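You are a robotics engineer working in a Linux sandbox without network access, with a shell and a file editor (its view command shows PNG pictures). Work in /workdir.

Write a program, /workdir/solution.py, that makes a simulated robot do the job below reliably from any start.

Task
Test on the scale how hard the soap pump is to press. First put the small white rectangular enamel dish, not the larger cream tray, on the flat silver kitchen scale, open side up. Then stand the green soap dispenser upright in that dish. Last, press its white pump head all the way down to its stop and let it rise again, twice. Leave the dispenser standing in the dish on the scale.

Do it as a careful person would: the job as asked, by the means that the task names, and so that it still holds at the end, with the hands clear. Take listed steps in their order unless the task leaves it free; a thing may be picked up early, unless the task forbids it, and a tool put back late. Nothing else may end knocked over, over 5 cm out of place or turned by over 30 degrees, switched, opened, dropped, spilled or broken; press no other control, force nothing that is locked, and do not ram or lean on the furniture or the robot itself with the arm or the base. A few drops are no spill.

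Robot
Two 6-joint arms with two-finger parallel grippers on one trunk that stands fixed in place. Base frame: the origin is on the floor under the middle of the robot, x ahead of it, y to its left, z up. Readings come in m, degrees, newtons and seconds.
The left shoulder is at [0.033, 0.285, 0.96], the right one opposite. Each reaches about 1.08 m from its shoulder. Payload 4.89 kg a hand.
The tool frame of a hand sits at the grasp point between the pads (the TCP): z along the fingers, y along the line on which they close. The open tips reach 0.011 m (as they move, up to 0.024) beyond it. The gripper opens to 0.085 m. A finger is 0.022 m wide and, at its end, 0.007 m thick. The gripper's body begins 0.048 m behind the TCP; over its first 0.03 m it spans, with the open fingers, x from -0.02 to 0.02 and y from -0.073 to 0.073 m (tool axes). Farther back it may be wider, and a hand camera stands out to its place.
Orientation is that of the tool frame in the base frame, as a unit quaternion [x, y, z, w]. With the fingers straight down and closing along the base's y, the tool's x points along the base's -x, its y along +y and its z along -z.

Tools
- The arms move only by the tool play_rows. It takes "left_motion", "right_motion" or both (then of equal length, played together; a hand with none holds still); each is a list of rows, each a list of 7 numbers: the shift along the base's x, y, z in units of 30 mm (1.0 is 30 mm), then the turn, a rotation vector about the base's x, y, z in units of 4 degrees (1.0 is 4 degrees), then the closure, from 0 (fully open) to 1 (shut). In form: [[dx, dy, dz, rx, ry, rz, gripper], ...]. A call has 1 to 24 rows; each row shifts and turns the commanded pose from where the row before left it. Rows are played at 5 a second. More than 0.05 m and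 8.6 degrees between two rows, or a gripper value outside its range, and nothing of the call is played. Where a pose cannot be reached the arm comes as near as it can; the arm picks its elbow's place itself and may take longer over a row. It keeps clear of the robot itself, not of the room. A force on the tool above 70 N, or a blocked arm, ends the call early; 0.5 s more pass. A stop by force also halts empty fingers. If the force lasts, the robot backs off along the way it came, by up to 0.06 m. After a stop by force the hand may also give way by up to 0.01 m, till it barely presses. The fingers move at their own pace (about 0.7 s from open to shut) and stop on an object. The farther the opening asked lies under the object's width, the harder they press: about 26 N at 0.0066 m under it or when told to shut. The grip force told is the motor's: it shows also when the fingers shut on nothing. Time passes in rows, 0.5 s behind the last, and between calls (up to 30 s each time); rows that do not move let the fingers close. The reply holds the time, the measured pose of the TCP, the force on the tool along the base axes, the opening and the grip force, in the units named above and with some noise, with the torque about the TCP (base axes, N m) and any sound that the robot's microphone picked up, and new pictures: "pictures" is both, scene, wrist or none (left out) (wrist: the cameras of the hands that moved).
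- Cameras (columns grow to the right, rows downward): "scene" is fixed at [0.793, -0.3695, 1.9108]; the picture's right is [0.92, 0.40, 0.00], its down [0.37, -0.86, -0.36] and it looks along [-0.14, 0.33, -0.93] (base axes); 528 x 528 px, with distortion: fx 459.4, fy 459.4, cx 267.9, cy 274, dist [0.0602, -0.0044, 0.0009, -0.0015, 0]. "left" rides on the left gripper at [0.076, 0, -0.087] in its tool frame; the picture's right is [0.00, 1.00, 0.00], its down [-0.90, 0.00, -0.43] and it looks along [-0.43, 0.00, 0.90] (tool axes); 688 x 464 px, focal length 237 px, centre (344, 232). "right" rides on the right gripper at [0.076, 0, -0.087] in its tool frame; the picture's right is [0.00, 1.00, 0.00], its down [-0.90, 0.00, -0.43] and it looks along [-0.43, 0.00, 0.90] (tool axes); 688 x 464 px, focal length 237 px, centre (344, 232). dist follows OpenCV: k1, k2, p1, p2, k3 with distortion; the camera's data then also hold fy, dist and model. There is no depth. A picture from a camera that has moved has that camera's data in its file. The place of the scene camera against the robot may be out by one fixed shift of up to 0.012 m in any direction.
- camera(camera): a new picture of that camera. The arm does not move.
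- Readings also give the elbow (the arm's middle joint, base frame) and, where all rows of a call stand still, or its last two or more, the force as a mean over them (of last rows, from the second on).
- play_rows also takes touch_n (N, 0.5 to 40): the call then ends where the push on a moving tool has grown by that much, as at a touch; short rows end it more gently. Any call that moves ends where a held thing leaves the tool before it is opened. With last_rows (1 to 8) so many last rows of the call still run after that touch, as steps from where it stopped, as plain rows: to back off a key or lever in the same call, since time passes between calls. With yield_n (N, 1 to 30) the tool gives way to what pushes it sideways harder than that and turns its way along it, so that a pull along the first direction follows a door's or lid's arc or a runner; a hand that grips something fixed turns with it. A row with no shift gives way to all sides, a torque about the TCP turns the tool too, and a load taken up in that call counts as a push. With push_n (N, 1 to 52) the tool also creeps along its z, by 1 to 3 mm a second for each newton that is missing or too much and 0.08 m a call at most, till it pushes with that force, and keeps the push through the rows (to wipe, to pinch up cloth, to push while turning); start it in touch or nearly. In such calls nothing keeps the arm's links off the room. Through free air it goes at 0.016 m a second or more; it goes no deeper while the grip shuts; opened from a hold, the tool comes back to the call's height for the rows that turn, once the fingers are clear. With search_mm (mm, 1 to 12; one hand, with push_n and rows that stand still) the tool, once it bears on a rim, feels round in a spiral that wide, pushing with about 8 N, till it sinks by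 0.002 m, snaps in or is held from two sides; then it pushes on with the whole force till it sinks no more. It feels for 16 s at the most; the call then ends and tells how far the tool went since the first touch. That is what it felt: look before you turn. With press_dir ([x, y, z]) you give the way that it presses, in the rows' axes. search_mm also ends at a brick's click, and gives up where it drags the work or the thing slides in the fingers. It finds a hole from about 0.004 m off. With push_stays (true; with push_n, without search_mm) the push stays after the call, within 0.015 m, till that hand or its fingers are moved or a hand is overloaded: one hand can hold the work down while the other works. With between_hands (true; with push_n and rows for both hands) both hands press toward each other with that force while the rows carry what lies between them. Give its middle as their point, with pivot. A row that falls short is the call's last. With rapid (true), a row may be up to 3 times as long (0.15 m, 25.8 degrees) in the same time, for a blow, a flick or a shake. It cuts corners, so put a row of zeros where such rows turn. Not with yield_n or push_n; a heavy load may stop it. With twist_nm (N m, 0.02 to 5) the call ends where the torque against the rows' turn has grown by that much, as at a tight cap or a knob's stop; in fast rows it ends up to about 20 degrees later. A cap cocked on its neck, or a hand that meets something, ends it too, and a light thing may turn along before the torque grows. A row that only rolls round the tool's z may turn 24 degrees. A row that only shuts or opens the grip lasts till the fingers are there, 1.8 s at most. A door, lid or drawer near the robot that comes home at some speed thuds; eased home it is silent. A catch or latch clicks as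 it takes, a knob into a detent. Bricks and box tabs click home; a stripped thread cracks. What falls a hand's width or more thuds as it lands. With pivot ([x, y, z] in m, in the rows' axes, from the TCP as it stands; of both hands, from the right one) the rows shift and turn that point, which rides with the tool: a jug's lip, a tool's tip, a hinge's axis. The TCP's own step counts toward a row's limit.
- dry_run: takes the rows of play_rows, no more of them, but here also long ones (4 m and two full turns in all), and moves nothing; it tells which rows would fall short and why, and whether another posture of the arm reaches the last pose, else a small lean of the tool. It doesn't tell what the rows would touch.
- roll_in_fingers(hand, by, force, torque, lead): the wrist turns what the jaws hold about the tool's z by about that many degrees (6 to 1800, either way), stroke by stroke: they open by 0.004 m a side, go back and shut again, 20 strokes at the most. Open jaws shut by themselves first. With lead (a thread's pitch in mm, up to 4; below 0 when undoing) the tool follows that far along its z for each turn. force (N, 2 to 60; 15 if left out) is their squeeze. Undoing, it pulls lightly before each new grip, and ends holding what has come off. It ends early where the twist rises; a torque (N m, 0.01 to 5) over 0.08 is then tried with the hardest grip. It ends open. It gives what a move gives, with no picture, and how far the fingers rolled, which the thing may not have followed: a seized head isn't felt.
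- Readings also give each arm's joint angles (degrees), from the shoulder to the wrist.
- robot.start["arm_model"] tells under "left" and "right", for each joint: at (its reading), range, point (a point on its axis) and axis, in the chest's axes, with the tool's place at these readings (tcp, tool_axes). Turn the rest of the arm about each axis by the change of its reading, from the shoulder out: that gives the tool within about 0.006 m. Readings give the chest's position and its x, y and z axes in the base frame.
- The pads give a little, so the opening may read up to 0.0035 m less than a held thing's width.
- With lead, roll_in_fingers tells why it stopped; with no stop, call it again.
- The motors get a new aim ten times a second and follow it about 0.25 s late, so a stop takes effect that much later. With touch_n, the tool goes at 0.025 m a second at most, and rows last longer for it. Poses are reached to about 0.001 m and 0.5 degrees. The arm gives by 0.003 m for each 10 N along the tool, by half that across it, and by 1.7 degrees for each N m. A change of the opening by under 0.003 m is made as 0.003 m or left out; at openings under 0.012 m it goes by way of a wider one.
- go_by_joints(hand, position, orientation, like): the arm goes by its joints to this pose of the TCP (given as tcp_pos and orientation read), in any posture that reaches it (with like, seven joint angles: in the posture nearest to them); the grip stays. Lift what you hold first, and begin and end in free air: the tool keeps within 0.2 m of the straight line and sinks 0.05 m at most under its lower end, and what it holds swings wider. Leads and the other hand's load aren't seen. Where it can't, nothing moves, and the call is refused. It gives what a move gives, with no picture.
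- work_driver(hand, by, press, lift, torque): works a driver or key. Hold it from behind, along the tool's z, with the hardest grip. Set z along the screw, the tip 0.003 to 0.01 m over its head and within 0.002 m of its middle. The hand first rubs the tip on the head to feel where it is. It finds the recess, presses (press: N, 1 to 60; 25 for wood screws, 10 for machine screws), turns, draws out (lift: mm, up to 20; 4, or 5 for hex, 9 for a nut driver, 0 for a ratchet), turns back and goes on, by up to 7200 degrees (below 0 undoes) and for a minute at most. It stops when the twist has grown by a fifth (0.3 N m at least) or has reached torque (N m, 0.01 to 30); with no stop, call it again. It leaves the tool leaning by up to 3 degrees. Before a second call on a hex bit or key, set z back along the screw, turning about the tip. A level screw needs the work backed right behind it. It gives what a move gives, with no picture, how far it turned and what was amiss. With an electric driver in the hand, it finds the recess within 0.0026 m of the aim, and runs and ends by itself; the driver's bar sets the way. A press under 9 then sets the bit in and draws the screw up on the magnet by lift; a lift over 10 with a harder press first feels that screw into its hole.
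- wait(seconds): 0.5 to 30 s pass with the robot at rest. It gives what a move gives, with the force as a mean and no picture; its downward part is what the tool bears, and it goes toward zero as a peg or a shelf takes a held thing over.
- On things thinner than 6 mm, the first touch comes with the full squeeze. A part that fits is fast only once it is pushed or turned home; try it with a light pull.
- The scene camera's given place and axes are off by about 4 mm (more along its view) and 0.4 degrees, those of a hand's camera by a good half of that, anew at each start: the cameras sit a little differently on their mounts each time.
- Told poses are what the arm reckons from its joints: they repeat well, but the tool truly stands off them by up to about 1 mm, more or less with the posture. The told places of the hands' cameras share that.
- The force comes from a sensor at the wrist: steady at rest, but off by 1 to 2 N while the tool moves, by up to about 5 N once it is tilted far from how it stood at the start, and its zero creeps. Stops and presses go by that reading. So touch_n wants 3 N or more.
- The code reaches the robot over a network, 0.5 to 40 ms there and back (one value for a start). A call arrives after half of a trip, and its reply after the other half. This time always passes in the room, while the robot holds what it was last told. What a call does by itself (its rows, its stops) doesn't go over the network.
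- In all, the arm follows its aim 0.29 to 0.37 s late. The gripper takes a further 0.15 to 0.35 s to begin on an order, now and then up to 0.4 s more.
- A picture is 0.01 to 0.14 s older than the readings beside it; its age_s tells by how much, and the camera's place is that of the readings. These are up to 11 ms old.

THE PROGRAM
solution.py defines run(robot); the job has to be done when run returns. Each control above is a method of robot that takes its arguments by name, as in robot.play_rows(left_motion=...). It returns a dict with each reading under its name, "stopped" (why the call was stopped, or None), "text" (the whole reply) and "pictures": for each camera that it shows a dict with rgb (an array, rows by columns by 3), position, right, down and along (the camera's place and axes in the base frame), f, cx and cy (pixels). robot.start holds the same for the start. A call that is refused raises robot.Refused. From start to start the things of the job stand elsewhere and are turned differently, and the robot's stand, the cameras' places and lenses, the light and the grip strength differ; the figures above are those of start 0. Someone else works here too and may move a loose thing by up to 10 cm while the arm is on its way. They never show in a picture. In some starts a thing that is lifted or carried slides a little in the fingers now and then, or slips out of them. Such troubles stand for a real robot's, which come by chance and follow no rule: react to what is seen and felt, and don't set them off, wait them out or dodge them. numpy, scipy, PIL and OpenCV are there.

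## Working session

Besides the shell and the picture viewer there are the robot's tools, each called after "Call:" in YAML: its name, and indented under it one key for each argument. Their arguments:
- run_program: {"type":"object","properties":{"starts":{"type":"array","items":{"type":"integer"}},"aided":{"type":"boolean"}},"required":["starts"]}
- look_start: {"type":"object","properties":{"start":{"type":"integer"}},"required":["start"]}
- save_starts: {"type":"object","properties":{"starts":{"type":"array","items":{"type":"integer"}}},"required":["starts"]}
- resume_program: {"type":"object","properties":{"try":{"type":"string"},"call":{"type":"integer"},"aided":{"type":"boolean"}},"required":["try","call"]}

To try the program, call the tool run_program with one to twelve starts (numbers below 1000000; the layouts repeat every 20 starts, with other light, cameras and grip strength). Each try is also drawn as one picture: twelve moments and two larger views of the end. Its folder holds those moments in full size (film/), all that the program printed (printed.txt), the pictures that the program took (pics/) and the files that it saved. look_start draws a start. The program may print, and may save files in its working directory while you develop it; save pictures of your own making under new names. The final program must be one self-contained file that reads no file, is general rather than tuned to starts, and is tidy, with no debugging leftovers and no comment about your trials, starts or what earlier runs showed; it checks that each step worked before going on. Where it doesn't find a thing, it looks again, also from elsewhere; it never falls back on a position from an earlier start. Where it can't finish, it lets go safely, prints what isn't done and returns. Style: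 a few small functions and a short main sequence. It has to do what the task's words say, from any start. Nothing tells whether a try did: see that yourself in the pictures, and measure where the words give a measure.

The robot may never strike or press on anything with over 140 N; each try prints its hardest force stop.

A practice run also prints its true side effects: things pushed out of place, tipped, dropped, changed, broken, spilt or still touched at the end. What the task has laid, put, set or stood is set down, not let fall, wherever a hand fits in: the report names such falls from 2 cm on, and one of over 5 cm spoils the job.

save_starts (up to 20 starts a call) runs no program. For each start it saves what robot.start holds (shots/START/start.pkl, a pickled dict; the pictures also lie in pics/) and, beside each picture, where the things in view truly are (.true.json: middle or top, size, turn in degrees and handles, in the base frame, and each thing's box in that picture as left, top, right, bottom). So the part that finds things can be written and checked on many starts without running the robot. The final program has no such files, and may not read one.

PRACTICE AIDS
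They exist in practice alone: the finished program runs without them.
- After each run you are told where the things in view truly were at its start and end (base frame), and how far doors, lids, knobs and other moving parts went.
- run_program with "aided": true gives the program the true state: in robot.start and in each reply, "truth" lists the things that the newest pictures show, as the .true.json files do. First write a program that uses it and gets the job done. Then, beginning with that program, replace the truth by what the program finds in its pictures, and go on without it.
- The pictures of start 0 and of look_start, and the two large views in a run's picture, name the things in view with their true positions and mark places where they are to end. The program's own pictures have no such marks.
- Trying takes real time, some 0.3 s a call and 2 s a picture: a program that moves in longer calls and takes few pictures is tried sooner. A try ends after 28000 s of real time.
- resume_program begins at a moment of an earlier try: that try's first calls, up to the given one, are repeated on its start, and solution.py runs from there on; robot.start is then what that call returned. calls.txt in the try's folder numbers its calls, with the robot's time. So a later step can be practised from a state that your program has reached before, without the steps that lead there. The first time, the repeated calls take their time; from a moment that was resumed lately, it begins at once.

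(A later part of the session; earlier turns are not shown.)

View /workdir/dev/a.png

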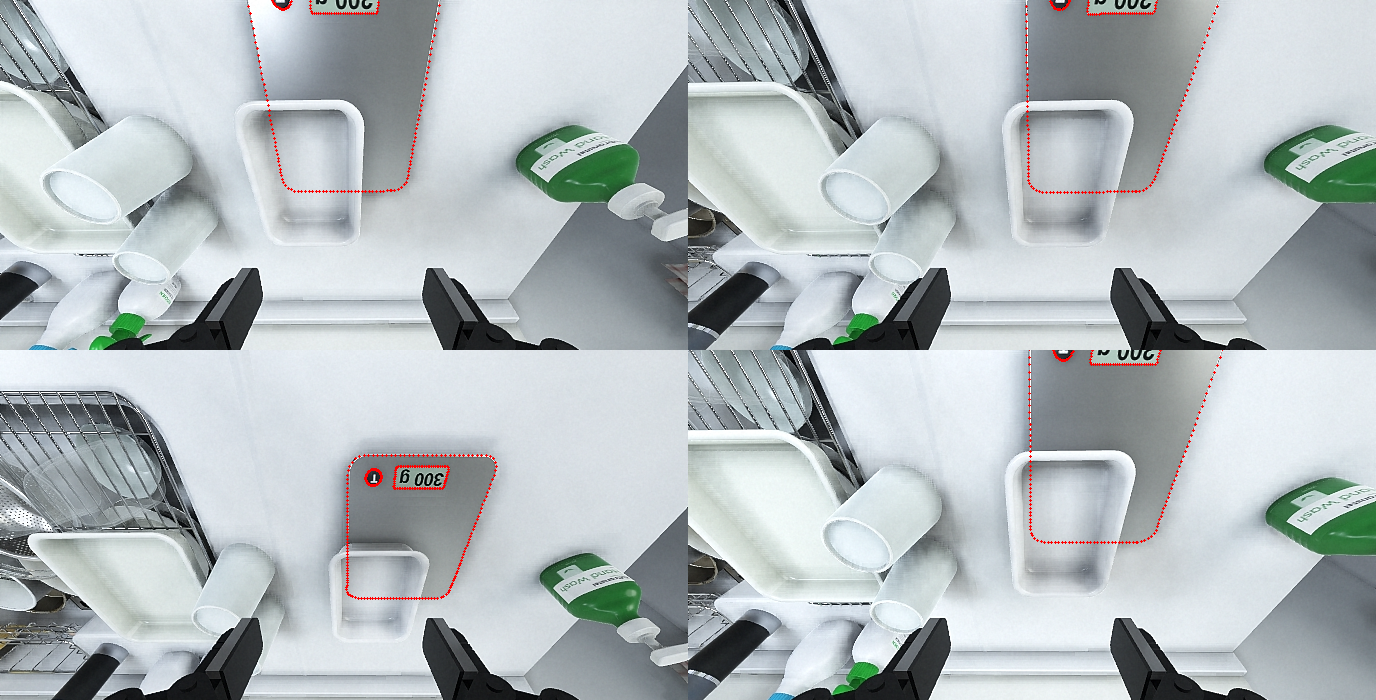

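```bash
cd /workdir; wc dev/core.py; cat dev/core.py | sed -n 1,420p
```

```text
  803  4962 38375 dev/core.py
"""Put the enamel dish on the scale, stand the soap dispenser in it and press its pump twice.

The right hand moves the dish by one wall; the left hand moves the dispenser by its collar and
presses the pump. Things are found by fitting their shapes to the pictures. Units: m, degrees, N.
"""
from collections import namedtuple
from itertools import product

import cv2
import numpy as np
from scipy.optimize import least_squares, minimize
from scipy.spatial.transform import Rotation as Rot

UP = np.array([0.0, 0.0, 1.0])
COUNTER = 0.85
SCALE_TOP = COUNTER + 0.018
DISH_HEIGHT = 0.046
DISH_FLOOR = SCALE_TOP + 0.003
COLLAR, HEAD_TOP = 0.1275, 0.165  # above the dispenser's foot
TIP_REACH = 0.024  # of the shut fingers, beyond the TCP
LIFT = 0.04  # of a thing carried over a bare top
SAG = 0.05  # how much lower a carried thing may come to hang by sliding in the fingers
OVER_RIM = SCALE_TOP + DISH_HEIGHT + SAG
OVER_CUPS = COUNTER + 0.13 + SAG
LOOK_HEIGHT = COUNTER + 0.24
WORK_AREA = ((0.35, 1.10), (-0.65, 0.65))
SLIDE, LEVEL, ANY = [0, 1, 5], [0, 1, 2, 5], range(6)  # what a fit may change of x, y, z and the turns about them
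VIVID = 0.22  # the greenness of the dispenser, at the least
WASHED_OUT = 248  # the grey level above which a picture shows no edges
ATTEMPTS = 14

Pose = namedtuple("Pose", "pos rot score")


class Setback(Exception):
    """A step did not work out; the job goes on from what is seen then."""


def require(condition, trouble):
    if not condition:
        raise Setback(trouble)


# ---------------------------------------------------------------- geometry

def turn(yaw):
    return Rot.from_euler("z", yaw, degrees=True)


def grip_rot(yaw=0, pitch=0, roll=0):
    """The fingers down, the wrist leaning back by pitch and to the right by roll, all turned by yaw."""
    return Rot.from_euler("yxz", [180 - pitch, roll, yaw], degrees=True)


def heading(thing):
    """The direction of a thing's long side, from -90 to 90 degrees."""
    x, y, _ = thing.rot.apply([1, 0, 0])
    return (np.degrees(np.arctan2(y, x)) + 90) % 180 - 90


def tilt(thing):
    return np.degrees(np.arccos(min(thing.rot.apply(UP)[2], 1)))


def apart(a, b):
    return np.hypot(*np.subtract(a[:2], b[:2]))


def at_height(pos, z):
    return np.array([pos[0], pos[1], z])


def project(view, points):
    """The pixels at which a camera sees points of the base frame."""
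    d = points - view["position"]
    depth = np.maximum(d @ view["along"], 1e-3)
    x, y = d @ view["right"] / depth, d @ view["down"] / depth
    k1, k2, p1, p2, k3 = view.get("dist", np.zeros(5))
    r2 = np.minimum(x * x + y * y, 2.0)
    gain = 1 + r2 * (k1 + r2 * (k2 + r2 * k3))
    u = x * gain + 2 * p1 * x * y + p2 * (r2 + 2 * x * x)
    v = y * gain + 2 * p2 * x * y + p1 * (r2 + 2 * y * y)
    return np.stack([view["cx"] + view["f"] * u, view["cy"] + view.get("fy", view["f"]) * v], -1)


def ray(view, pixel):
    """The line of sight through a pixel, scaled to a depth of 1."""
    lens = np.array([[view["f"], 0, view["cx"]], [0, view.get("fy", view["f"]), view["cy"]], [0, 0, 1]])
    flat = cv2.undistortPoints(np.float64([[pixel]]), lens, np.float64(view.get("dist", np.zeros(5))))
    return np.r_[flat.ravel(), 1] @ np.array([view["right"], view["down"], view["along"]])


def sample(view, points):
    """The colours that a camera sees at a grid of points, and whether the dispenser or the picture's end hides them."""
    pixels = np.float32(project(view, points))
    seen = cv2.remap(view["smooth"], pixels, None, cv2.INTER_LINEAR, borderMode=cv2.BORDER_REPLICATE)
    return seen[..., :3], seen[..., 3], ((pixels > 2) & (pixels < np.subtract(view["rgb"].shape[1::-1], 3))).all(2)


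def glare(view):
    """The share of a picture that is washed out to white."""
    return np.mean(view["rgb"].min(2) > WASHED_OUT)


def prepare(view):
    """Add how green each pixel is, free of the colour cast, and a smooth picture whose fourth channel marks green."""
    rgb = cv2.GaussianBlur(np.float32(view["rgb"]), (0, 0), 0.7)
    grey = rgb[(rgb.max(2) > 70) & (rgb.max(2) < 245)]
    red, green, blue = np.moveaxis(rgb / np.median(grey / grey.mean(1, keepdims=True), axis=0), 2, 0)
    green = np.float32((green - np.maximum(red, blue)) / (green + 25))
    return dict(view, green=green, smooth=np.dstack([rgb, cv2.dilate(np.float32(green > VIVID), np.ones((9, 9)))]))


# ---------------------------------------------------------------- seeing the dish and the scale

def outline(length, width, radius, centre=(0, 0), step=0.003, shade=0):
    """Rows of (point, outward normal, shade) round a rounded rectangle; shade is 1 if it is brighter inside."""
    angles = np.radians(np.arange(0.5, 361))
    normal = np.c_[np.cos(angles), np.sin(angles)]
    ring = centre + np.sign(normal) * [length / 2 - radius, width / 2 - radius] + radius * normal
    way = np.r_[0, np.cumsum(np.linalg.norm(np.diff(ring, axis=0), axis=1))]
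    x, y, nx, ny = (np.interp(np.arange(0, way[-1], step), way, c) for c in (*ring.T, *normal.T))
    return np.c_[x, y, 0 * x, nx, ny, 0 * x, np.full_like(x, shade)]


def four_sides(*outlines):
    rows = np.vstack(outlines)
    quarter = np.round(np.arctan2(rows[:, 4], rows[:, 3]) / (np.pi / 2)) % 4
    return [rows[quarter == k] for k in range(4)]


Shape = namedtuple("Shape", "name parts heights yaws min_score")  # heights: above the counter, to search at
DISH = Shape("dish", four_sides(outline(0.186, 0.128, 0.026, step=0.004, shade=1),  # both edges of its bright rim
                                outline(0.171, 0.113, 0.018, step=0.004, shade=-1)), (0.046, 0.06), 180, 0.6)
TRAY = Shape("tray", [outline(0.228, 0.196, 0.027, shade=1)], (0.047,), 180, 0.62)
SCALE = Shape("scale", [outline(0.22, 0.17, 0.02, (-0.018, 0), 0.005),  # body, display, tare button
                        outline(0.024, 0.06, 0.001, (-0.104, 0), 0.002),
                        outline(0.018, 0.018, 0.009, (-0.104, -0.055), 0.001, shade=-1)], (0.018,), 360, 0.62)


def edge_plan(view, centre, size, cell):
    """A level grid round a point of the work area, and the edges seen there as complex numbers of twice their angle."""
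    xs, ys = (np.arange(max(low - c, -size), min(high - c, size), cell) for c, (low, high) in zip(centre, WORK_AREA))
    grid = centre + np.stack(np.broadcast_arrays(xs[:, None], ys[None], 0), -1)
    plan, hidden, inside = sample(view, grid)
    plan = cv2.GaussianBlur(plan, (0, 0), 0.6)
    slope = (cv2.Sobel(plan, -1, 0, 1) + 1j * cv2.Sobel(plan, -1, 1, 0)) / 8
    return grid, inside * (1 - hidden) * (slope ** 2).sum(2) / ((abs(slope) ** 2).sum(2) + 27)


def rough_poses(view, shape, centre, size, cell=0.003):
    """The level poses round a point at which a shape's outlines best match the picture's edges."""
    model = np.vstack(shape.parts)
    grid, edges = edge_plan(view, centre, size, cell)
    half = int(np.linalg.norm(model[:, :2], axis=1).max() / cell) + 1
    top, top_yaw = np.full(edges.shape, -1.0), np.zeros(edges.shape)
    for yaw in range(0, shape.yaws, 3):
        i, j, _ = np.round(turn(yaw).apply(model[:, :3]) / cell).astype(int).T + half
        nx, ny, _ = turn(yaw).apply(model[:, 3:6]).T
        kernel = np.zeros((2 * half + 1, 2 * half + 1), np.complex64)
        np.add.at(kernel, (i, j), (nx + 1j * ny) ** 2 / len(model))
        match = sum(cv2.filter2D(part(edges), -1, part(kernel), borderType=0) for part in (np.real, np.imag))
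        top_yaw[match > top] = yaw
        top = np.maximum(top, match)
    top -= 0.5 * cv2.GaussianBlur(abs(edges), (0, 0), 0.015 / cell)  # clutter matches anything
    for _ in range(6):
        i, j = np.unravel_index(top.argmax(), top.shape)
        yield Pose(grid[i, j], turn(top_yaw[i, j]), top[i, j])
        top[max(i - 3, 0):i + 4, max(j - 3, 0):j + 4] = -1


def nearest_edges(view, model, pos, rot, reach):
    """The clearest edge across each point of an outline, its weight, and the share of the outline that is seen."""
    offsets = np.linspace(-reach - 0.001, reach + 0.001, int(reach / 0.000125) + 9)
    probes = pos + (model[:, None, :3] + offsets[:, None] * model[:, None, 3:6]) @ rot.as_matrix().T
    profile, hidden, inside = sample(view, probes)
    step, shade = profile[:, :-8] - profile[:, 8:], model[:, 6:]
    contrast = np.where(shade == 0, np.linalg.norm(step, axis=2) / 3 ** 0.5, np.maximum(shade * step.mean(2), 0))
    rows, pick = np.arange(len(model)), (contrast * np.exp(-(offsets[4:-4] / reach) ** 2 / 2)).argmax(1)
    strength, hidden = contrast[rows, pick] ** 2, hidden[:, len(offsets) // 2]
    weight = inside.all(1) * (1 - hidden) * strength / (strength + 9)
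    blind = profile.mean((1, 2)) > WASHED_OUT
    support = np.maximum(weight * np.exp(-(offsets[pick + 4] / 0.002) ** 2) + 0.6 * hidden, 0.3 * blind)
    return probes[rows, pick + 4], weight, np.average(support, weights=1 - 0.7 * blind)


def fit_outline(views, shape, start, free):
    """Snap a shape to the edges near a pose; the score is the share of its outlines that is seen."""
    model, (pos, rot, _) = np.vstack(shape.parts), start
    eyes = np.array([[view["position"]] for view in views])

    def search(part, reach):
        return map(np.array, zip(*(nearest_edges(view, part, pos, rot, reach) for view in views)))

    def moved(step):
        full = step @ np.eye(6)[free]
        return pos + full[:3], Rot.from_rotvec(full[3:]) * rot

    def misfit(step):
        p, r = moved(step)
        eye, sight = (eyes - p) @ r.as_matrix(), (edges - eyes) @ r.as_matrix()
        hit = eye - sight * eye[..., 2:] / sight[..., 2:]
        return np.r_[(weight * ((hit - model[:, :3]) * model[:, 3:6]).sum(2)).ravel(), 0.003 * step]

    for reach in (0.008, 0.005, 0.003, 0.003):
        edges, weight, _ = search(model, reach)
        fit = least_squares(misfit, np.zeros(len(free)), loss="cauchy", f_scale=reach / 5, x_scale="jac", max_nfev=10)
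        pos, rot = moved(fit.x)
    shares = [share.mean() for _, _, share in (search(part, 0.004) for part in shape.parts)]
    return Pose(pos, rot, np.prod(shares) ** (1 / len(shares)))


def best(poses):
    return max(poses, key=lambda pose: pose.score)


def spot_outline(views, shape, near, free, size=0.26):
    """The pose of a shape that fits the pictures best round a place."""
    centres = [at_height(near, COUNTER + height) for height in shape.heights]
    starts = [pose for view, centre in product(views, centres) for pose in rough_poses(view, shape, centre, size)]
    return best(fit_outline(views, shape, start, free) for start in starts)


# ---------------------------------------------------------------- seeing the dispenser

def slab(*sections):
    """Points round oval sections, each given as (height, half length, half width)."""
    angles = np.radians(np.arange(0, 360, 15))
    circle = np.c_[np.cos(angles), np.sin(angles)]
    rings = [np.sign(circle) * abs(circle) ** (1 if a == b else 0.8) * [a, b] for _, a, b in sections]
    return np.c_[np.vstack(rings), np.repeat([z for z, _, _ in sections], len(angles))]


MIN_PAINT_SCORE = 0.6
WHITE, LABEL, GREEN = range(3)
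BODY, NECK, RING = (0.0395, 0.025), (0.0125, 0.0125), (0.0155, 0.0155)
HEAD = [[x, side * y, z] for x, y in ((0.011, 0.0105), (-0.012, 0.0105), (-0.04, 0.005))
        for side in (-1, 1) for z in (0.155, 0.166)]
PAINTS = [GREEN, LABEL, GREEN, GREEN, GREEN, WHITE, WHITE]
SOLIDS = np.stack([slab((0.002, 0.037, 0.023), (0.014, *BODY)), slab((0.014, *BODY), (0.069, *BODY)),
                   slab((0.069, *BODY), (0.078, *BODY)), slab((0.078, *BODY), (0.110, *NECK)),
                   slab((0.110, *NECK), (0.120, *NECK)), slab((0.120, *RING), (0.135, *RING)), np.tile(HEAD, (4, 1))])


def green_spots(view, near):
    """Places over the counter where something green of the dispenser's size is seen, the nearest first."""
    mask = view["green"] > VIVID
    drop = COUNTER + 0.06 - view["position"][2]
    bridge = int(0.035 * view["f"] / abs(drop))  # across the label
    count, labels = cv2.connectedComponents(cv2.dilate(np.uint8(mask), np.ones((bridge, bridge))))
    spots = []
    for label in range(1, count):
        pixels = np.argwhere(mask & (labels == label))[:, ::-1]
        sight = ray(view, pixels.mean(0))
        depth = drop / sight[2]
        spot = view["position"] + depth * sight
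        inside = all(low < c < high for c, (low, high) in zip(spot, WORK_AREA))
        if inside and depth > 0 and len(pixels) * (depth / view["f"]) ** 2 > 0.0008:
            spots.append(spot)
    return sorted(spots, key=lambda spot: apart(spot, near))


def painter(view, spot):
    """A function that paints the dispenser at a pose and scores that against the green seen round spot."""
    per_metre = view["f"] / ((spot - view["position"]) @ view["along"])
    zoom = min(2.0, 800 / per_metre)
    side = int(0.26 * per_metre * zoom)
    corner = project(view, spot) * zoom - side / 2
    green, level = (cv2.warpAffine(np.float32(image), np.c_[zoom * np.eye(2), -corner], (side, side))
                    for image in (view["green"], view["rgb"].max(2)))
    seen = np.clip((green - 0.04) / 0.08, 0, 1)
    blank = (1 - seen) * (level > 45)  # the black fingers may hide anything
    unpainted = seen * np.clip(green / VIVID, 0, 1)
    costs = {LABEL: 0.1 * blank - unpainted, GREEN: blank - unpainted}
    missed, total = unpainted.sum(), max((green > VIVID).sum(), 1)

    def score(pos, rot):
        pixels = (project(view, pos + SOLIDS @ rot.as_matrix().T) * zoom - corner).clip(-999, 999)
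        canvas = np.zeros((side, side), np.uint8)
        eye_level = (view["position"] - pos) @ rot.apply(UP)
        for k in np.argsort(-abs(SOLIDS[..., 2].mean(1) - eye_level)):
            cv2.fillConvexPoly(canvas, cv2.convexHull(np.int32(pixels[k] * 16)), PAINTS[k], shift=4)
        return 1 - (missed + sum(cost[canvas == paint].sum() for paint, cost in costs.items())) / total

    return score


def fit_paint(painters, pos, rot, free, stride, rounds):
    """Shift the dispenser, and turn it about its middle, till it best explains the pictures."""
    def moved(step):
        full = step @ np.diag([0.005, 0.005, 0.005, 0.1, 0.1, 0.15])[free]
        turned = Rot.from_rotvec(full[3:]) * rot
        return pos + full[:3] + 0.07 * (rot.apply(UP) - turned.apply(UP)), turned

    simplex = stride * np.eye(len(free) + 1, len(free), -1)
    fit = minimize(lambda step: -np.mean([score(*moved(step)) for score in painters]), simplex[0], method="Nelder-Mead",
                   options={"initial_simplex": simplex, "maxfev": rounds, "xatol": 0.04, "fatol": 0.002})
    return Pose(*moved(fit.x), -fit.fun)


def refit_dispenser(views, bottle):
    """Refine the dispenser's pose; an upright one is held to the counter or the dish's floor."""
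    painters = [painter(view, bottle.pos + 0.06 * bottle.rot.apply(UP)) for view in views]
    if tilt(bottle) > 12:
        return fit_paint(painters, bottle.pos, bottle.rot, ANY, 0.7, 250)
    floor = min((COUNTER, DISH_FLOOR), key=lambda z: abs(z - bottle.pos[2]))
    foot = at_height(bottle.pos + 0.07 * bottle.rot.apply(UP), floor)
    return best(fit_paint(painters, foot, turn(heading(bottle) + flip), SLIDE, 1, 100) for flip in (0, 180))


def spot_dispenser(views, spots):
    """The dispenser's pose, standing or fallen, from pictures that show green towards these spots."""
    sights = [spot - view["position"] for view, spot in zip(views, spots)]
    across = [np.eye(3) - np.outer(sight, sight) / (sight @ sight) for sight in sights]
    middle = np.linalg.lstsq(np.vstack(across), np.hstack([a @ s for a, s in zip(across, spots)]), rcond=None)[0]
    middle[2] = np.clip(middle[2], COUNTER + 0.025, COUNTER + 0.1)
    painters = [painter(view, middle) for view in views]
    turns = [Rot.from_euler("xz", [lean, yaw], degrees=True) for lean in (0, 90) for yaw in range(0, 360, 45)]
    fits = [fit_paint(painters, middle - 0.06 * rot.apply(UP), rot, LEVEL, 2, 60) for rot in turns]
    fits.sort(key=lambda fit: -fit.score)
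    return refit_dispenser(views, best(fit_paint(painters, pos, rot, ANY, 1.5, 250) for pos, rot, _ in fits[:4]))


# ---------------------------------------------------------------- the arms

Load = namedtuple("Load", "name loose min_gap max_gap")  # loose: a closure that leaves it free
DISH_WALL = Load("dish", 0.6, 0.0012, 0.0055)
BOTTLE_COLLAR = Load("dispenser", 0.3, 0.027, 0.036)


class Hand:
    """One arm with its gripper and camera."""

    def __init__(self, robot, name, dropped):
        self.robot, self.name, self.reply = robot, name, robot.start
        self.dropped = dropped  # shared by the hands: loads that slipped out and have to be set down anew
        self.side = 1 if name == "left" else -1
        self.closure = 0.0
        self.load = None  # what it has taken
        self.taken_at = 0.0  # the TCP's height then
        self.way_back = []  # the poses that lead back to where the load can be set down
        self.misses = 0  # failed grips in a row

    pos = property(lambda self: np.array(self.reply[self.name + "_tcp_pos"]))
    rot = property(lambda self: Rot.from_quat(self.reply[self.name + "_orientation"]))
    gap = property(lambda self: self.reply[self.name + "_finger_gap"])
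    push = property(lambda self: self.reply[self.name + "_ft_force"][2])
    holds = property(lambda self: bool(self.load) and self.gap > DISH_WALL.min_gap)

    def steps(self, stops):
        """The shifts and turns that lead from here through the given (position, orientation) stops."""
        stops = [(self.pos, self.rot), *stops]
        return [(q - p, (s * r.inv()).as_rotvec(degrees=True)) for (p, r), (q, s) in zip(stops, stops[1:])]

    def motion(self, steps):
        rows = [[*(shift / 0.03).tolist(), *(swing / 4).tolist(), self.closure] for shift, swing in steps]
        return {self.name + "_motion": rows}

    def reaches(self, stops):
        return "fall short" not in self.robot.dry_run(**self.motion(self.steps(stops)))["text"]

    def play(self, steps, **options):
        self.reply = self.robot.play_rows(**self.motion(steps), pictures="none", **options)
        return self.reply["stopped"]

    def stay(self, rows, **options):
        self.play(np.zeros((rows, 2, 3)), **options)

    def grip(self, closure):
        if closure != self.closure:
            self.closure = closure
            self.stay(4)

    def move(self, pos, rot=None, speed=0.2, **options):
        """Move straight, starting and ending softly; tells why the move was stopped, if it was."""
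        (shift, swing), = self.steps([(pos, self.rot if rot is None else rot)])
        rows = max(np.linalg.norm(shift) * 5 / speed, np.linalg.norm(swing) / 7)
        pace = np.array([0.3, 0.7, *[1] * int(np.clip(rows - 1, 0, 19)), 0.7, 0.3, 0])
        return self.play([(shift * share, swing * share) for share in pace / pace.sum()], **options)

    def go(self, pos, rot=None, speed=0.2, **options):
        """Move, and check that the hand got there with whatever it carries."""
        held = self.holds
        stopped = self.move(pos, rot, speed, **options)
        if held:
            require(self.holds, f"the {self.load.name} slipped out of the fingers")
        require(not stopped and np.linalg.norm(self.pos - pos) < 0.015, f"the {self.name} hand did not get through")

    def rise(self):
        if self.pos[2] < LOOK_HEIGHT - 0.015:
            self.move(at_height(self.pos, LOOK_HEIGHT), speed=0.1)
        self.closure = 0.0

    def picture(self, camera=None):
        """A new picture; as the exposure wavers, one that is washed out is taken again a few times."""
        camera, views = camera or self.name, []
        while len(views) < 6 and all(glare(view) > 0.06 for view in views):
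            views.append(self.robot.camera(camera=camera)["pictures"][camera])
        return prepare(min(views, key=glare))

    def look_at(self, spot):
        """Two pictures from over a spot, the open hand clear of the tap and of all that stands on the counter."""
        self.rise()
        views = []
        for aside in sorted((-0.04, 0.04), key=lambda aside: abs(spot[1] + aside - self.pos[1])):
            pos = np.clip(spot[:2], (0.465, -0.37), (0.845, 0.5)) + [-0.045, aside]
            require(not self.move(at_height(pos, LOOK_HEIGHT), grip_rot(0, 15)), f"the {self.name} hand met something")
            views.append(self.picture())
        return views

    def park(self):
        pos = np.array([0.4, 0.4 * self.side, COUNTER + 0.37])
        if np.linalg.norm(self.pos - pos) > 0.02:
            self.rise()
            self.move(pos, grip_rot())

    def take(self, load, pos, rot):
        """Feel the way in to a pose, shut the fingers and check what they hold."""
        self.misses += 1
        self.grip(load.loose)
```

```bash
cd /workdir; cat dev/core.py | sed -n 420,900p
```

```text
        self.grip(load.loose)
        if not self.move(pos, rot, 0.025, touch_n=6) or np.linalg.norm(self.pos - pos) < 0.008:
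            self.grip(1.0)
        if not (self.closure == 1 and load.min_gap < self.gap < load.max_gap):
            self.release(load)
            raise Setback(f"the fingers did not get the {load.name}")
        self.load, self.taken_at, self.way_back, self.misses = load, pos[2], [], 0
        self.dropped.discard(load)

    def carry(self, pos, rot=None, speed=0.06, **options):
        """Go on with the load to where it could not be set down, and remember the way."""
        self.way_back.append((self.pos, self.rot))
        self.go(pos, rot, speed, **options)

    def set_down(self, height, leeway):
        """Lower the load till its weight is borne, as it should be with the TCP at this height, and let go."""
        borne, lowest, touched = self.push + 2.2, height - 0.012, None
        for _ in range(40):
            if self.push > borne or self.pos[2] < lowest + 0.001 or not self.holds:
                break
            if touched:
                self.move(self.pos - 0.0015 * UP)
            else:
                touched = self.move(at_height(self.pos, max(self.pos[2] - 0.04, lowest)), speed=0.01, touch_n=3)
        require(self.holds, f"the {self.load.name} slipped out of the fingers")
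        leeway += 0.035 * (self.gap < self.load.min_gap)  # the dispenser then hangs by its head
        require(self.push > borne and self.pos[2] < height + leeway, f"the {self.load.name} did not come to rest")
        self.release(self.load)

    def release(self, load):
        self.load = None
        self.grip(load.loose)
        self.move(self.pos - 0.06 * self.rot.apply(UP), speed=0.06)


def withdraw(hand):
    """Take back and set down what the hand still holds, and get the hand clear."""
    if hand.load:
        hand.stay(3)
    try:
        if hand.holds:
            for pos, rot in reversed(hand.way_back):
                hand.go(pos, rot, 0.06, touch_n=15)
            hand.go(hand.pos + 0.005 * UP)
            hand.set_down(hand.taken_at - 0.02, leeway=np.inf)
    except (Setback, hand.robot.Refused) as trouble:
        print(f"Setback on the way back: {trouble}.")
    if hand.holds:
        hand.move(at_height(hand.pos, COUNTER + TIP_REACH), speed=0.025, touch_n=4)
        hand.release(hand.load)
    elif hand.load:
        hand.dropped.add(hand.load)
        hand.load = None
    hand.park()


# ---------------------------------------------------------------- finding things

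def search_spots(hand):
    """Places over the hand's part of the counter from which to look for something."""
    return [np.array([x, hand.side * y, COUNTER]) for y in (0.3, 0.1, -0.08) for x in (0.6, 0.8)]


def overview(hand, shape):
    """Where the scene camera suggests that a shape is."""
    return spot_outline([hand.picture("scene")], shape, np.mean(WORK_AREA, axis=1), SLIDE, size=1).pos


def find_outline(hand, shape, free, first):
    """Find the dish or the scale from close by, looking first at the given places and then all over."""
    for spot in first + search_spots(hand):
        for _ in range(3):
            views = hand.look_at(spot)
            thing = spot_outline(views, shape, spot, free)
            if apart(thing.pos, spot) < 0.05 or thing.score < shape.min_score - 0.1:
                break
            spot = thing.pos
        if thing.score > shape.min_score:
            return thing, views
    raise Setback(f"the {shape.name} was not found")


def find_scale(hand, known):
    """Find the scale; if it was seen before and is now seen nowhere, the dish is taken to be hiding it."""
    try:
        return find_outline(hand, SCALE, LEVEL, ([known.pos] if known else []) + [overview(hand, SCALE)])
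    except Setback:
        if not known:
            raise
        return known, hand.look_at(known.pos)


def find_dispenser(hand, near):
    """Find the dispenser from close by, looking first at the green that is nearest to a place and then all over."""
    for spot in green_spots(hand.picture("scene"), near)[:1] + [near] + search_spots(hand):
        for _ in range(3):
            views = hand.look_at(spot)
            spots = [found for view in views for found in green_spots(view, spot)[:1]]
            if len(spots) < 2:
                break
            if apart(spots[1], spot) < 0.07:
                bottle = spot_dispenser(views, spots)
                if bottle.score > MIN_PAINT_SCORE:
                    return bottle
            spot = spots[1]
    raise Setback("the dispenser was not found")


def recheck_dispenser(hand, bottle):
    """Refine the dispenser's pose from where the hand is, and check that it is still there."""
    seen = refit_dispenser([hand.picture()], bottle)
    require(seen.score > MIN_PAINT_SCORE and apart(seen.pos, bottle.pos) < 0.012, "the dispenser has moved")
    return seen


def on_scale(dish, scale):
    """Whether the dish stands squarely on the scale; in just that place a fainter outline will do."""
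    level = tilt(dish) < 5 and abs(dish.pos[2] - SCALE_TOP - DISH_HEIGHT) < 0.012
    return level and apart(dish.pos, scale.pos) < 0.02 and dish.score > 0.7 * DISH.min_score


def in_dish(bottle, dish):
    along, across, _ = abs(dish.rot.inv().apply(bottle.pos - dish.pos))
    return along < 0.045 and across < 0.03 and tilt(bottle) < 1 and bottle.pos[2] > SCALE_TOP


def in_the_way(views, dish, scale):
    """Whether the dispenser stands where the dish or the hand on its wall has to go."""
    places = [scale.pos, scale.pos + [-0.03, 0.07, 0], dish.pos, dish.pos + [-0.03, 0.07, 0]]
    return any(apart(spot, place) < 0.1 for view in views for spot in green_spots(view, scale.pos) for place in places)


def check_dish(views, scale):
    """Check that the scale is still in its place and the dish on it; gives the dish's pose."""
    seen, dish = spot_outline(views, SCALE, scale.pos, LEVEL), spot_outline(views, DISH, scale.pos, ANY)
    require(seen.score > 0.8 * SCALE.min_score and apart(seen.pos, scale.pos) < 0.02, "the scale seems to have moved")
    require(on_scale(dish, scale), "the dish is not seen squarely on the scale")
    return dish


def check_stack(hand, scale):
    """Check that the dish is on the scale and the dispenser upright in it; gives the dispenser's pose."""
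    views = hand.look_at(scale.pos)
    dish = check_dish(views, scale)
    spots = [found for view in views for found in green_spots(view, scale.pos)[:1]]
    require(len(spots) == 2, "the dispenser is not seen at the scale")
    bottle = spot_dispenser(views, spots)
    require(bottle.score > MIN_PAINT_SCORE and in_dish(bottle, dish), "the dispenser is not seen upright in the dish")
    return bottle


# ---------------------------------------------------------------- the dish

def wall_grip(dish, side):
    """The TCP's pose on the left (1) or right (-1) long wall of the dish, leaning as that wall does."""
    frame = dish.rot if dish.rot.apply([1, 0, 0])[0] > 0 else dish.rot * turn(180)
    return dish.pos + frame.apply([0, 0.054 * side, -0.013]), frame * grip_rot(0, 18, -10 * side)


def free_side(views, dish):
    """The wall of the dish to take: the higher one if it leans, else one that the tray leaves room at."""
    if tilt(dish) > 8:
        return max((1, -1), key=lambda side: wall_grip(dish, side)[0][2])
    tray = spot_outline(views, TRAY, dish.pos, LEVEL)
    room = turn(-heading(dish)).apply(tray.pos - dish.pos)[1]
    return -1 if tray.score > TRAY.min_score and -0.06 < room < -0.01 else 1


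def take_dish(hand, dish):
    """Look at the dish afresh and grip a wall, after a miss the other one; gives its pose and the side."""
    dish, views = find_outline(hand, DISH, ANY, [dish.pos])
    side = free_side(views, dish) * (-1) ** hand.misses
    pos, rot = wall_grip(dish, side)
    above = pos - 0.08 * rot.apply(UP)
    hand.closure = DISH_WALL.loose
    hand.move(above + 0.07 * UP, rot)
    hand.move(above, rot, 0.025, touch_n=6)
    seen = fit_outline([hand.picture()], DISH, dish, LEVEL)
    require(seen.score > 0.6 * DISH.min_score and apart(seen.pos, dish.pos) < 0.01, "the dish has moved")
    hand.take(DISH_WALL, pos, rot)
    return dish, side


def scale_grip(hand, scale, side, rise):
    """The TCP's pose with the dish on the scale, which is turned only as far as the arm's reach asks."""
    for twist in (0, 20, 40, 60):
        dish = Pose(at_height(scale.pos, SCALE_TOP + DISH_HEIGHT), turn(heading(scale) - hand.side * twist), 1)
        pos, rot = wall_grip(dish, side)
        if hand.reaches([(pos + (rise + 0.02) * UP, rot), (pos, rot)]):
            return pos, rot
    raise Setback("the scale is out of reach")


def put_dish_on_scale(hand, dish, scale):
    """Gives the pose of the dish as it is then seen to stand on the scale."""
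    dish, side = take_dish(hand, dish)
    rise = OVER_CUPS - SCALE_TOP if apart(dish.pos, scale.pos) > 0.12 else SAG
    goal, rot = scale_grip(hand, scale, side, rise)
    above = at_height(goal, max(goal[2] + rise, hand.pos[2] + LIFT))
    hand.go(at_height(hand.pos, above[2]), speed=0.06)
    hand.carry(above, rot, 0.1)
    hand.carry(goal + SAG * UP)
    hand.set_down(goal[2], leeway=SAG)
    return check_dish(hand.look_at(scale.pos), scale)


# ---------------------------------------------------------------- the dispenser

def upright_grips(bottle):
    """Ways to take the standing dispenser by its collar, across its nozzle and with the palm clear of its head."""
    for pitch, twist in [(0, 0)] + [(p, t) for p in (20, -20, 30, -30) for t in (0, 25, -25)]:
        rot, lean = grip_rot(heading(bottle) + twist, pitch), np.radians(abs(pitch))
        back = 0.0385 * np.cos(lean) + 0.04 * np.sin(lean) - 0.042
        yield [(bottle.pos + (COLLAR + lift) * UP - back * rot.apply(UP), rot) for lift in (0, LIFT)]


def raising_grips(bottle):
    """Ways to take the fallen dispenser by its collar and raise it over its foot, with the wrist ending towards us."""
    x, y, _ = bottle.rot.apply(UP)
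    way, lean = np.degrees(np.arctan2(y, x)), tilt(bottle)
    for pitch, start, end in product((55, 70, 85), (way, way - np.copysign(360, way)), (0, 45, -45)):
        stops = []
        for share in np.linspace(0, 1, 9):
            frame = Rot.from_euler("yz", [lean * (1 - share), np.interp(share, (0.25, 1), (start, end))], degrees=True)
            sink = BODY[1] * (np.sin(np.radians(lean)) - np.sin(np.radians(lean * (1 - share))))
            lift = np.interp(share, (0, 0.5, 1), (0, 0.005, SAG))
            foot = bottle.pos + turn(way).apply([0.04 * share, 0, lift - sink])
            rot = frame * grip_rot(0, max(pitch, lean - 35))
            stops.append((foot + COLLAR * frame.apply(UP) - 0.008 * rot.apply(UP), rot))
        if abs(start) < 215:
            yield stops


def take_dispenser(hand, bottle):
    """Grip the dispenser and lift it a little, upright; gives its pose in the tool's axes."""
    fallen = tilt(bottle) > 1
    for (pos, rot), *stops in (raising_grips if fallen else upright_grips)(bottle):
        above = pos - 0.075 * rot.apply(UP)
        high = at_height(above, max(above[2] + 0.02, LOOK_HEIGHT - 0.02))
        approach = [(high, grip_rot(yaw)) for yaw in halfway_yaws(stops, rot)] + [(high, rot), (above, rot)]
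        if hand.reaches(approach + [(pos, rot)] + stops):
            break
    else:
        raise Setback("the dispenser is out of reach")
    for stop in approach:
        hand.go(*stop, 0.12)
    shift = collar(recheck_dispenser(hand, bottle)) - collar(bottle)
    shift[2] = 0
    hand.take(BOTTLE_COLLAR, pos + shift, rot)
    for point, attitude in stops:
        (hand.carry if fallen else hand.go)(point + shift, attitude, 0.05, touch_n=15)
    require(hand.gap > BOTTLE_COLLAR.min_gap, "the dispenser slid in the fingers")
    return Pose(rot.inv().apply(bottle.pos - pos), rot.inv() * bottle.rot, 1)


def collar(bottle):
    return bottle.pos + COLLAR * bottle.rot.apply(UP)


def halfway_yaws(stops, rot):
    """The yaw through which the wrist has to wind to rot, if that is far, so that it can unwind along the stops."""
    closing = np.array([r.apply([0, 1, 0]) for r in [r for _, r in reversed(stops)] + [rot]])
    yaw = np.degrees(np.unwrap(np.arctan2(-closing[:, 0], closing[:, 1])))[-1]
    return [yaw / 2] if abs(yaw) > 120 else []


def carry_over(hand, held, spot, rot):
    """Carry the held dispenser over a spot, higher than the dish's rim."""
    pos = at_height(spot, OVER_RIM) - rot.apply(held.pos)
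    hand.way_back = []
    hand.go(at_height(hand.pos, pos[2]), speed=0.05)
    hand.carry(pos, rot)


def stand_on(hand, held, spot):
    """Look how the dispenser hangs in the fingers by now, bring it upright over spot and set it down."""
    foot, rot = hand.pos + hand.rot.apply(held.pos), hand.rot * held.rot
    height = hand.pos[2] - foot[2] + spot[2]
    painters = [painter(hand.picture(), foot + 0.06 * UP)]
    seen = best(fit_paint(painters, foot - sag * UP, rot, ANY, 1, 250) for sag in (0, SAG / 2))
    if seen.score > MIN_PAINT_SCORE and tilt(seen) < 20:
        level = Rot.from_rotvec(np.cross(seen.rot.apply(UP), UP))
        hand.carry(at_height(spot - level.apply(seen.pos - hand.pos), hand.pos[2]), level * hand.rot)
    hand.set_down(height, leeway=0.035)


def set_aside(hand, bottle, scale):
    """Stand the dispenser, upright or fallen as it is, on the counter to the left of the scale."""
    held, spot = take_dispenser(hand, bottle), at_height(scale.pos + [0, 0.22, 0], COUNTER)
    carry_over(hand, held, spot, hand.rot)
    stand_on(hand, held, spot)
    hand.park()


def stand_in_dish(hand, bottle, dish):
    """Bring the standing dispenser near the dish, low over the counter, then lift it in."""
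    held = take_dispenser(hand, bottle)
    rot = turn(heading(dish) - heading(bottle)) * hand.rot
    if apart(bottle.pos, dish.pos) > 0.21:
        near = dish.pos + (bottle.pos - dish.pos) * 0.19 / apart(bottle.pos, dish.pos)
        hand.go(at_height(near, COUNTER + LIFT) - rot.apply(held.pos), rot, 0.06)
        require(hand.gap > BOTTLE_COLLAR.min_gap, "the dispenser slid in the fingers")
    carry_over(hand, held, dish.pos, rot)
    stand_on(hand, held, at_height(dish.pos, DISH_FLOOR))


def press_pump(hand, bottle):
    """One stroke with the shut fingertips, harder till the head sinks no more; gives the force that got it there."""
    hand.go(bottle.pos + (HEAD_TOP + TIP_REACH + 0.02) * UP, grip_rot(heading(bottle)))
    top = recheck_dispenser(hand, bottle).pos + (HEAD_TOP + TIP_REACH) * UP
    hand.grip(1.0)
    hand.go(top + 0.006 * UP)
    idle, depth = hand.push, 0.0
    require(hand.move(top - 0.008 * UP, speed=0.01, touch_n=3), "the fingertips missed the pump head")
    for force in range(12, 40, 4):
        hand.stay(8, push_n=force)
        before, depth = depth, top[2] - hand.pos[2]
        if depth > 0.01 and depth - before < 0.0004:
            break
    at_stop = 0.01 < depth < 0.02 and depth - before < 0.0004
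    nearly_up = hand.pos + 0.011 * UP
    for _ in range(2):
        hand.move(nearly_up, speed=0.02)
    followed = hand.push > idle + 1
    hand.move(top + 0.02 * UP, speed=0.04)
    require(at_stop and followed, "the pump head did not make a full stroke")
    return force - 4


# ---------------------------------------------------------------- the job

def dish_step(left, right, scale, views):
    """Get the dish onto the scale unless the pictures show it there, moving the dispenser out of the way first."""
    right.park()
    dish = spot_outline(views, DISH, scale.pos, ANY)
    if on_scale(dish, scale) and DISH_WALL not in right.dropped:
        return dish
    dish, _ = find_outline(right, DISH, ANY, [overview(right, DISH), scale.pos])
    if in_the_way(views, dish, scale):
        right.park()
        set_aside(left, find_dispenser(left, scale.pos), scale)
    hand, other = (left, right) if dish.pos[1] > scale.pos[1] + 0.03 else (right, left)
    other.park()
    dish = put_dish_on_scale(hand, dish, scale)
    right.park()
    return dish


def dispenser_step(hand, dish, scale):
    """Get the dispenser to stand in the dish unless it does; gives its pose."""
    bottle = find_dispenser(hand, dish.pos)
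    if tilt(bottle) > 1:
        set_aside(hand, bottle, scale)
        raise Setback("the dispenser had fallen over and was stood up again")
    if not in_dish(bottle, dish) or BOTTLE_COLLAR in hand.dropped:
        stand_in_dish(hand, bottle, dish)
    return check_stack(hand, scale)


def run(robot):
    scale, forces, dropped = None, [], set()
    left, right = Hand(robot, "left", dropped), Hand(robot, "right", dropped)
    for _ in range(ATTEMPTS):
        try:
            step = "putting the dish on the scale"
            left.park()
            right.park()
            scale, views = find_scale(right, scale)
            dish = dish_step(left, right, scale, views)
            step = "standing the dispenser in the dish"
            bottle = dispenser_step(left, dish, scale)
            while len(forces) < 2:
                step = f"stroke {len(forces) + 1} of the pump"
                forces.append(press_pump(left, bottle))
            step = "the last check"
            check_stack(left, scale)
            left.park()
            print(f"Done. The pump reached its stop at no more than {max(forces)} N.")
            return
        except (Setback, robot.Refused) as trouble:
            print(f"Setback in {step}: {trouble}.")
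            withdraw(left)
            withdraw(right)
    print(f"Not done: {step}, and all that follows it.")
```

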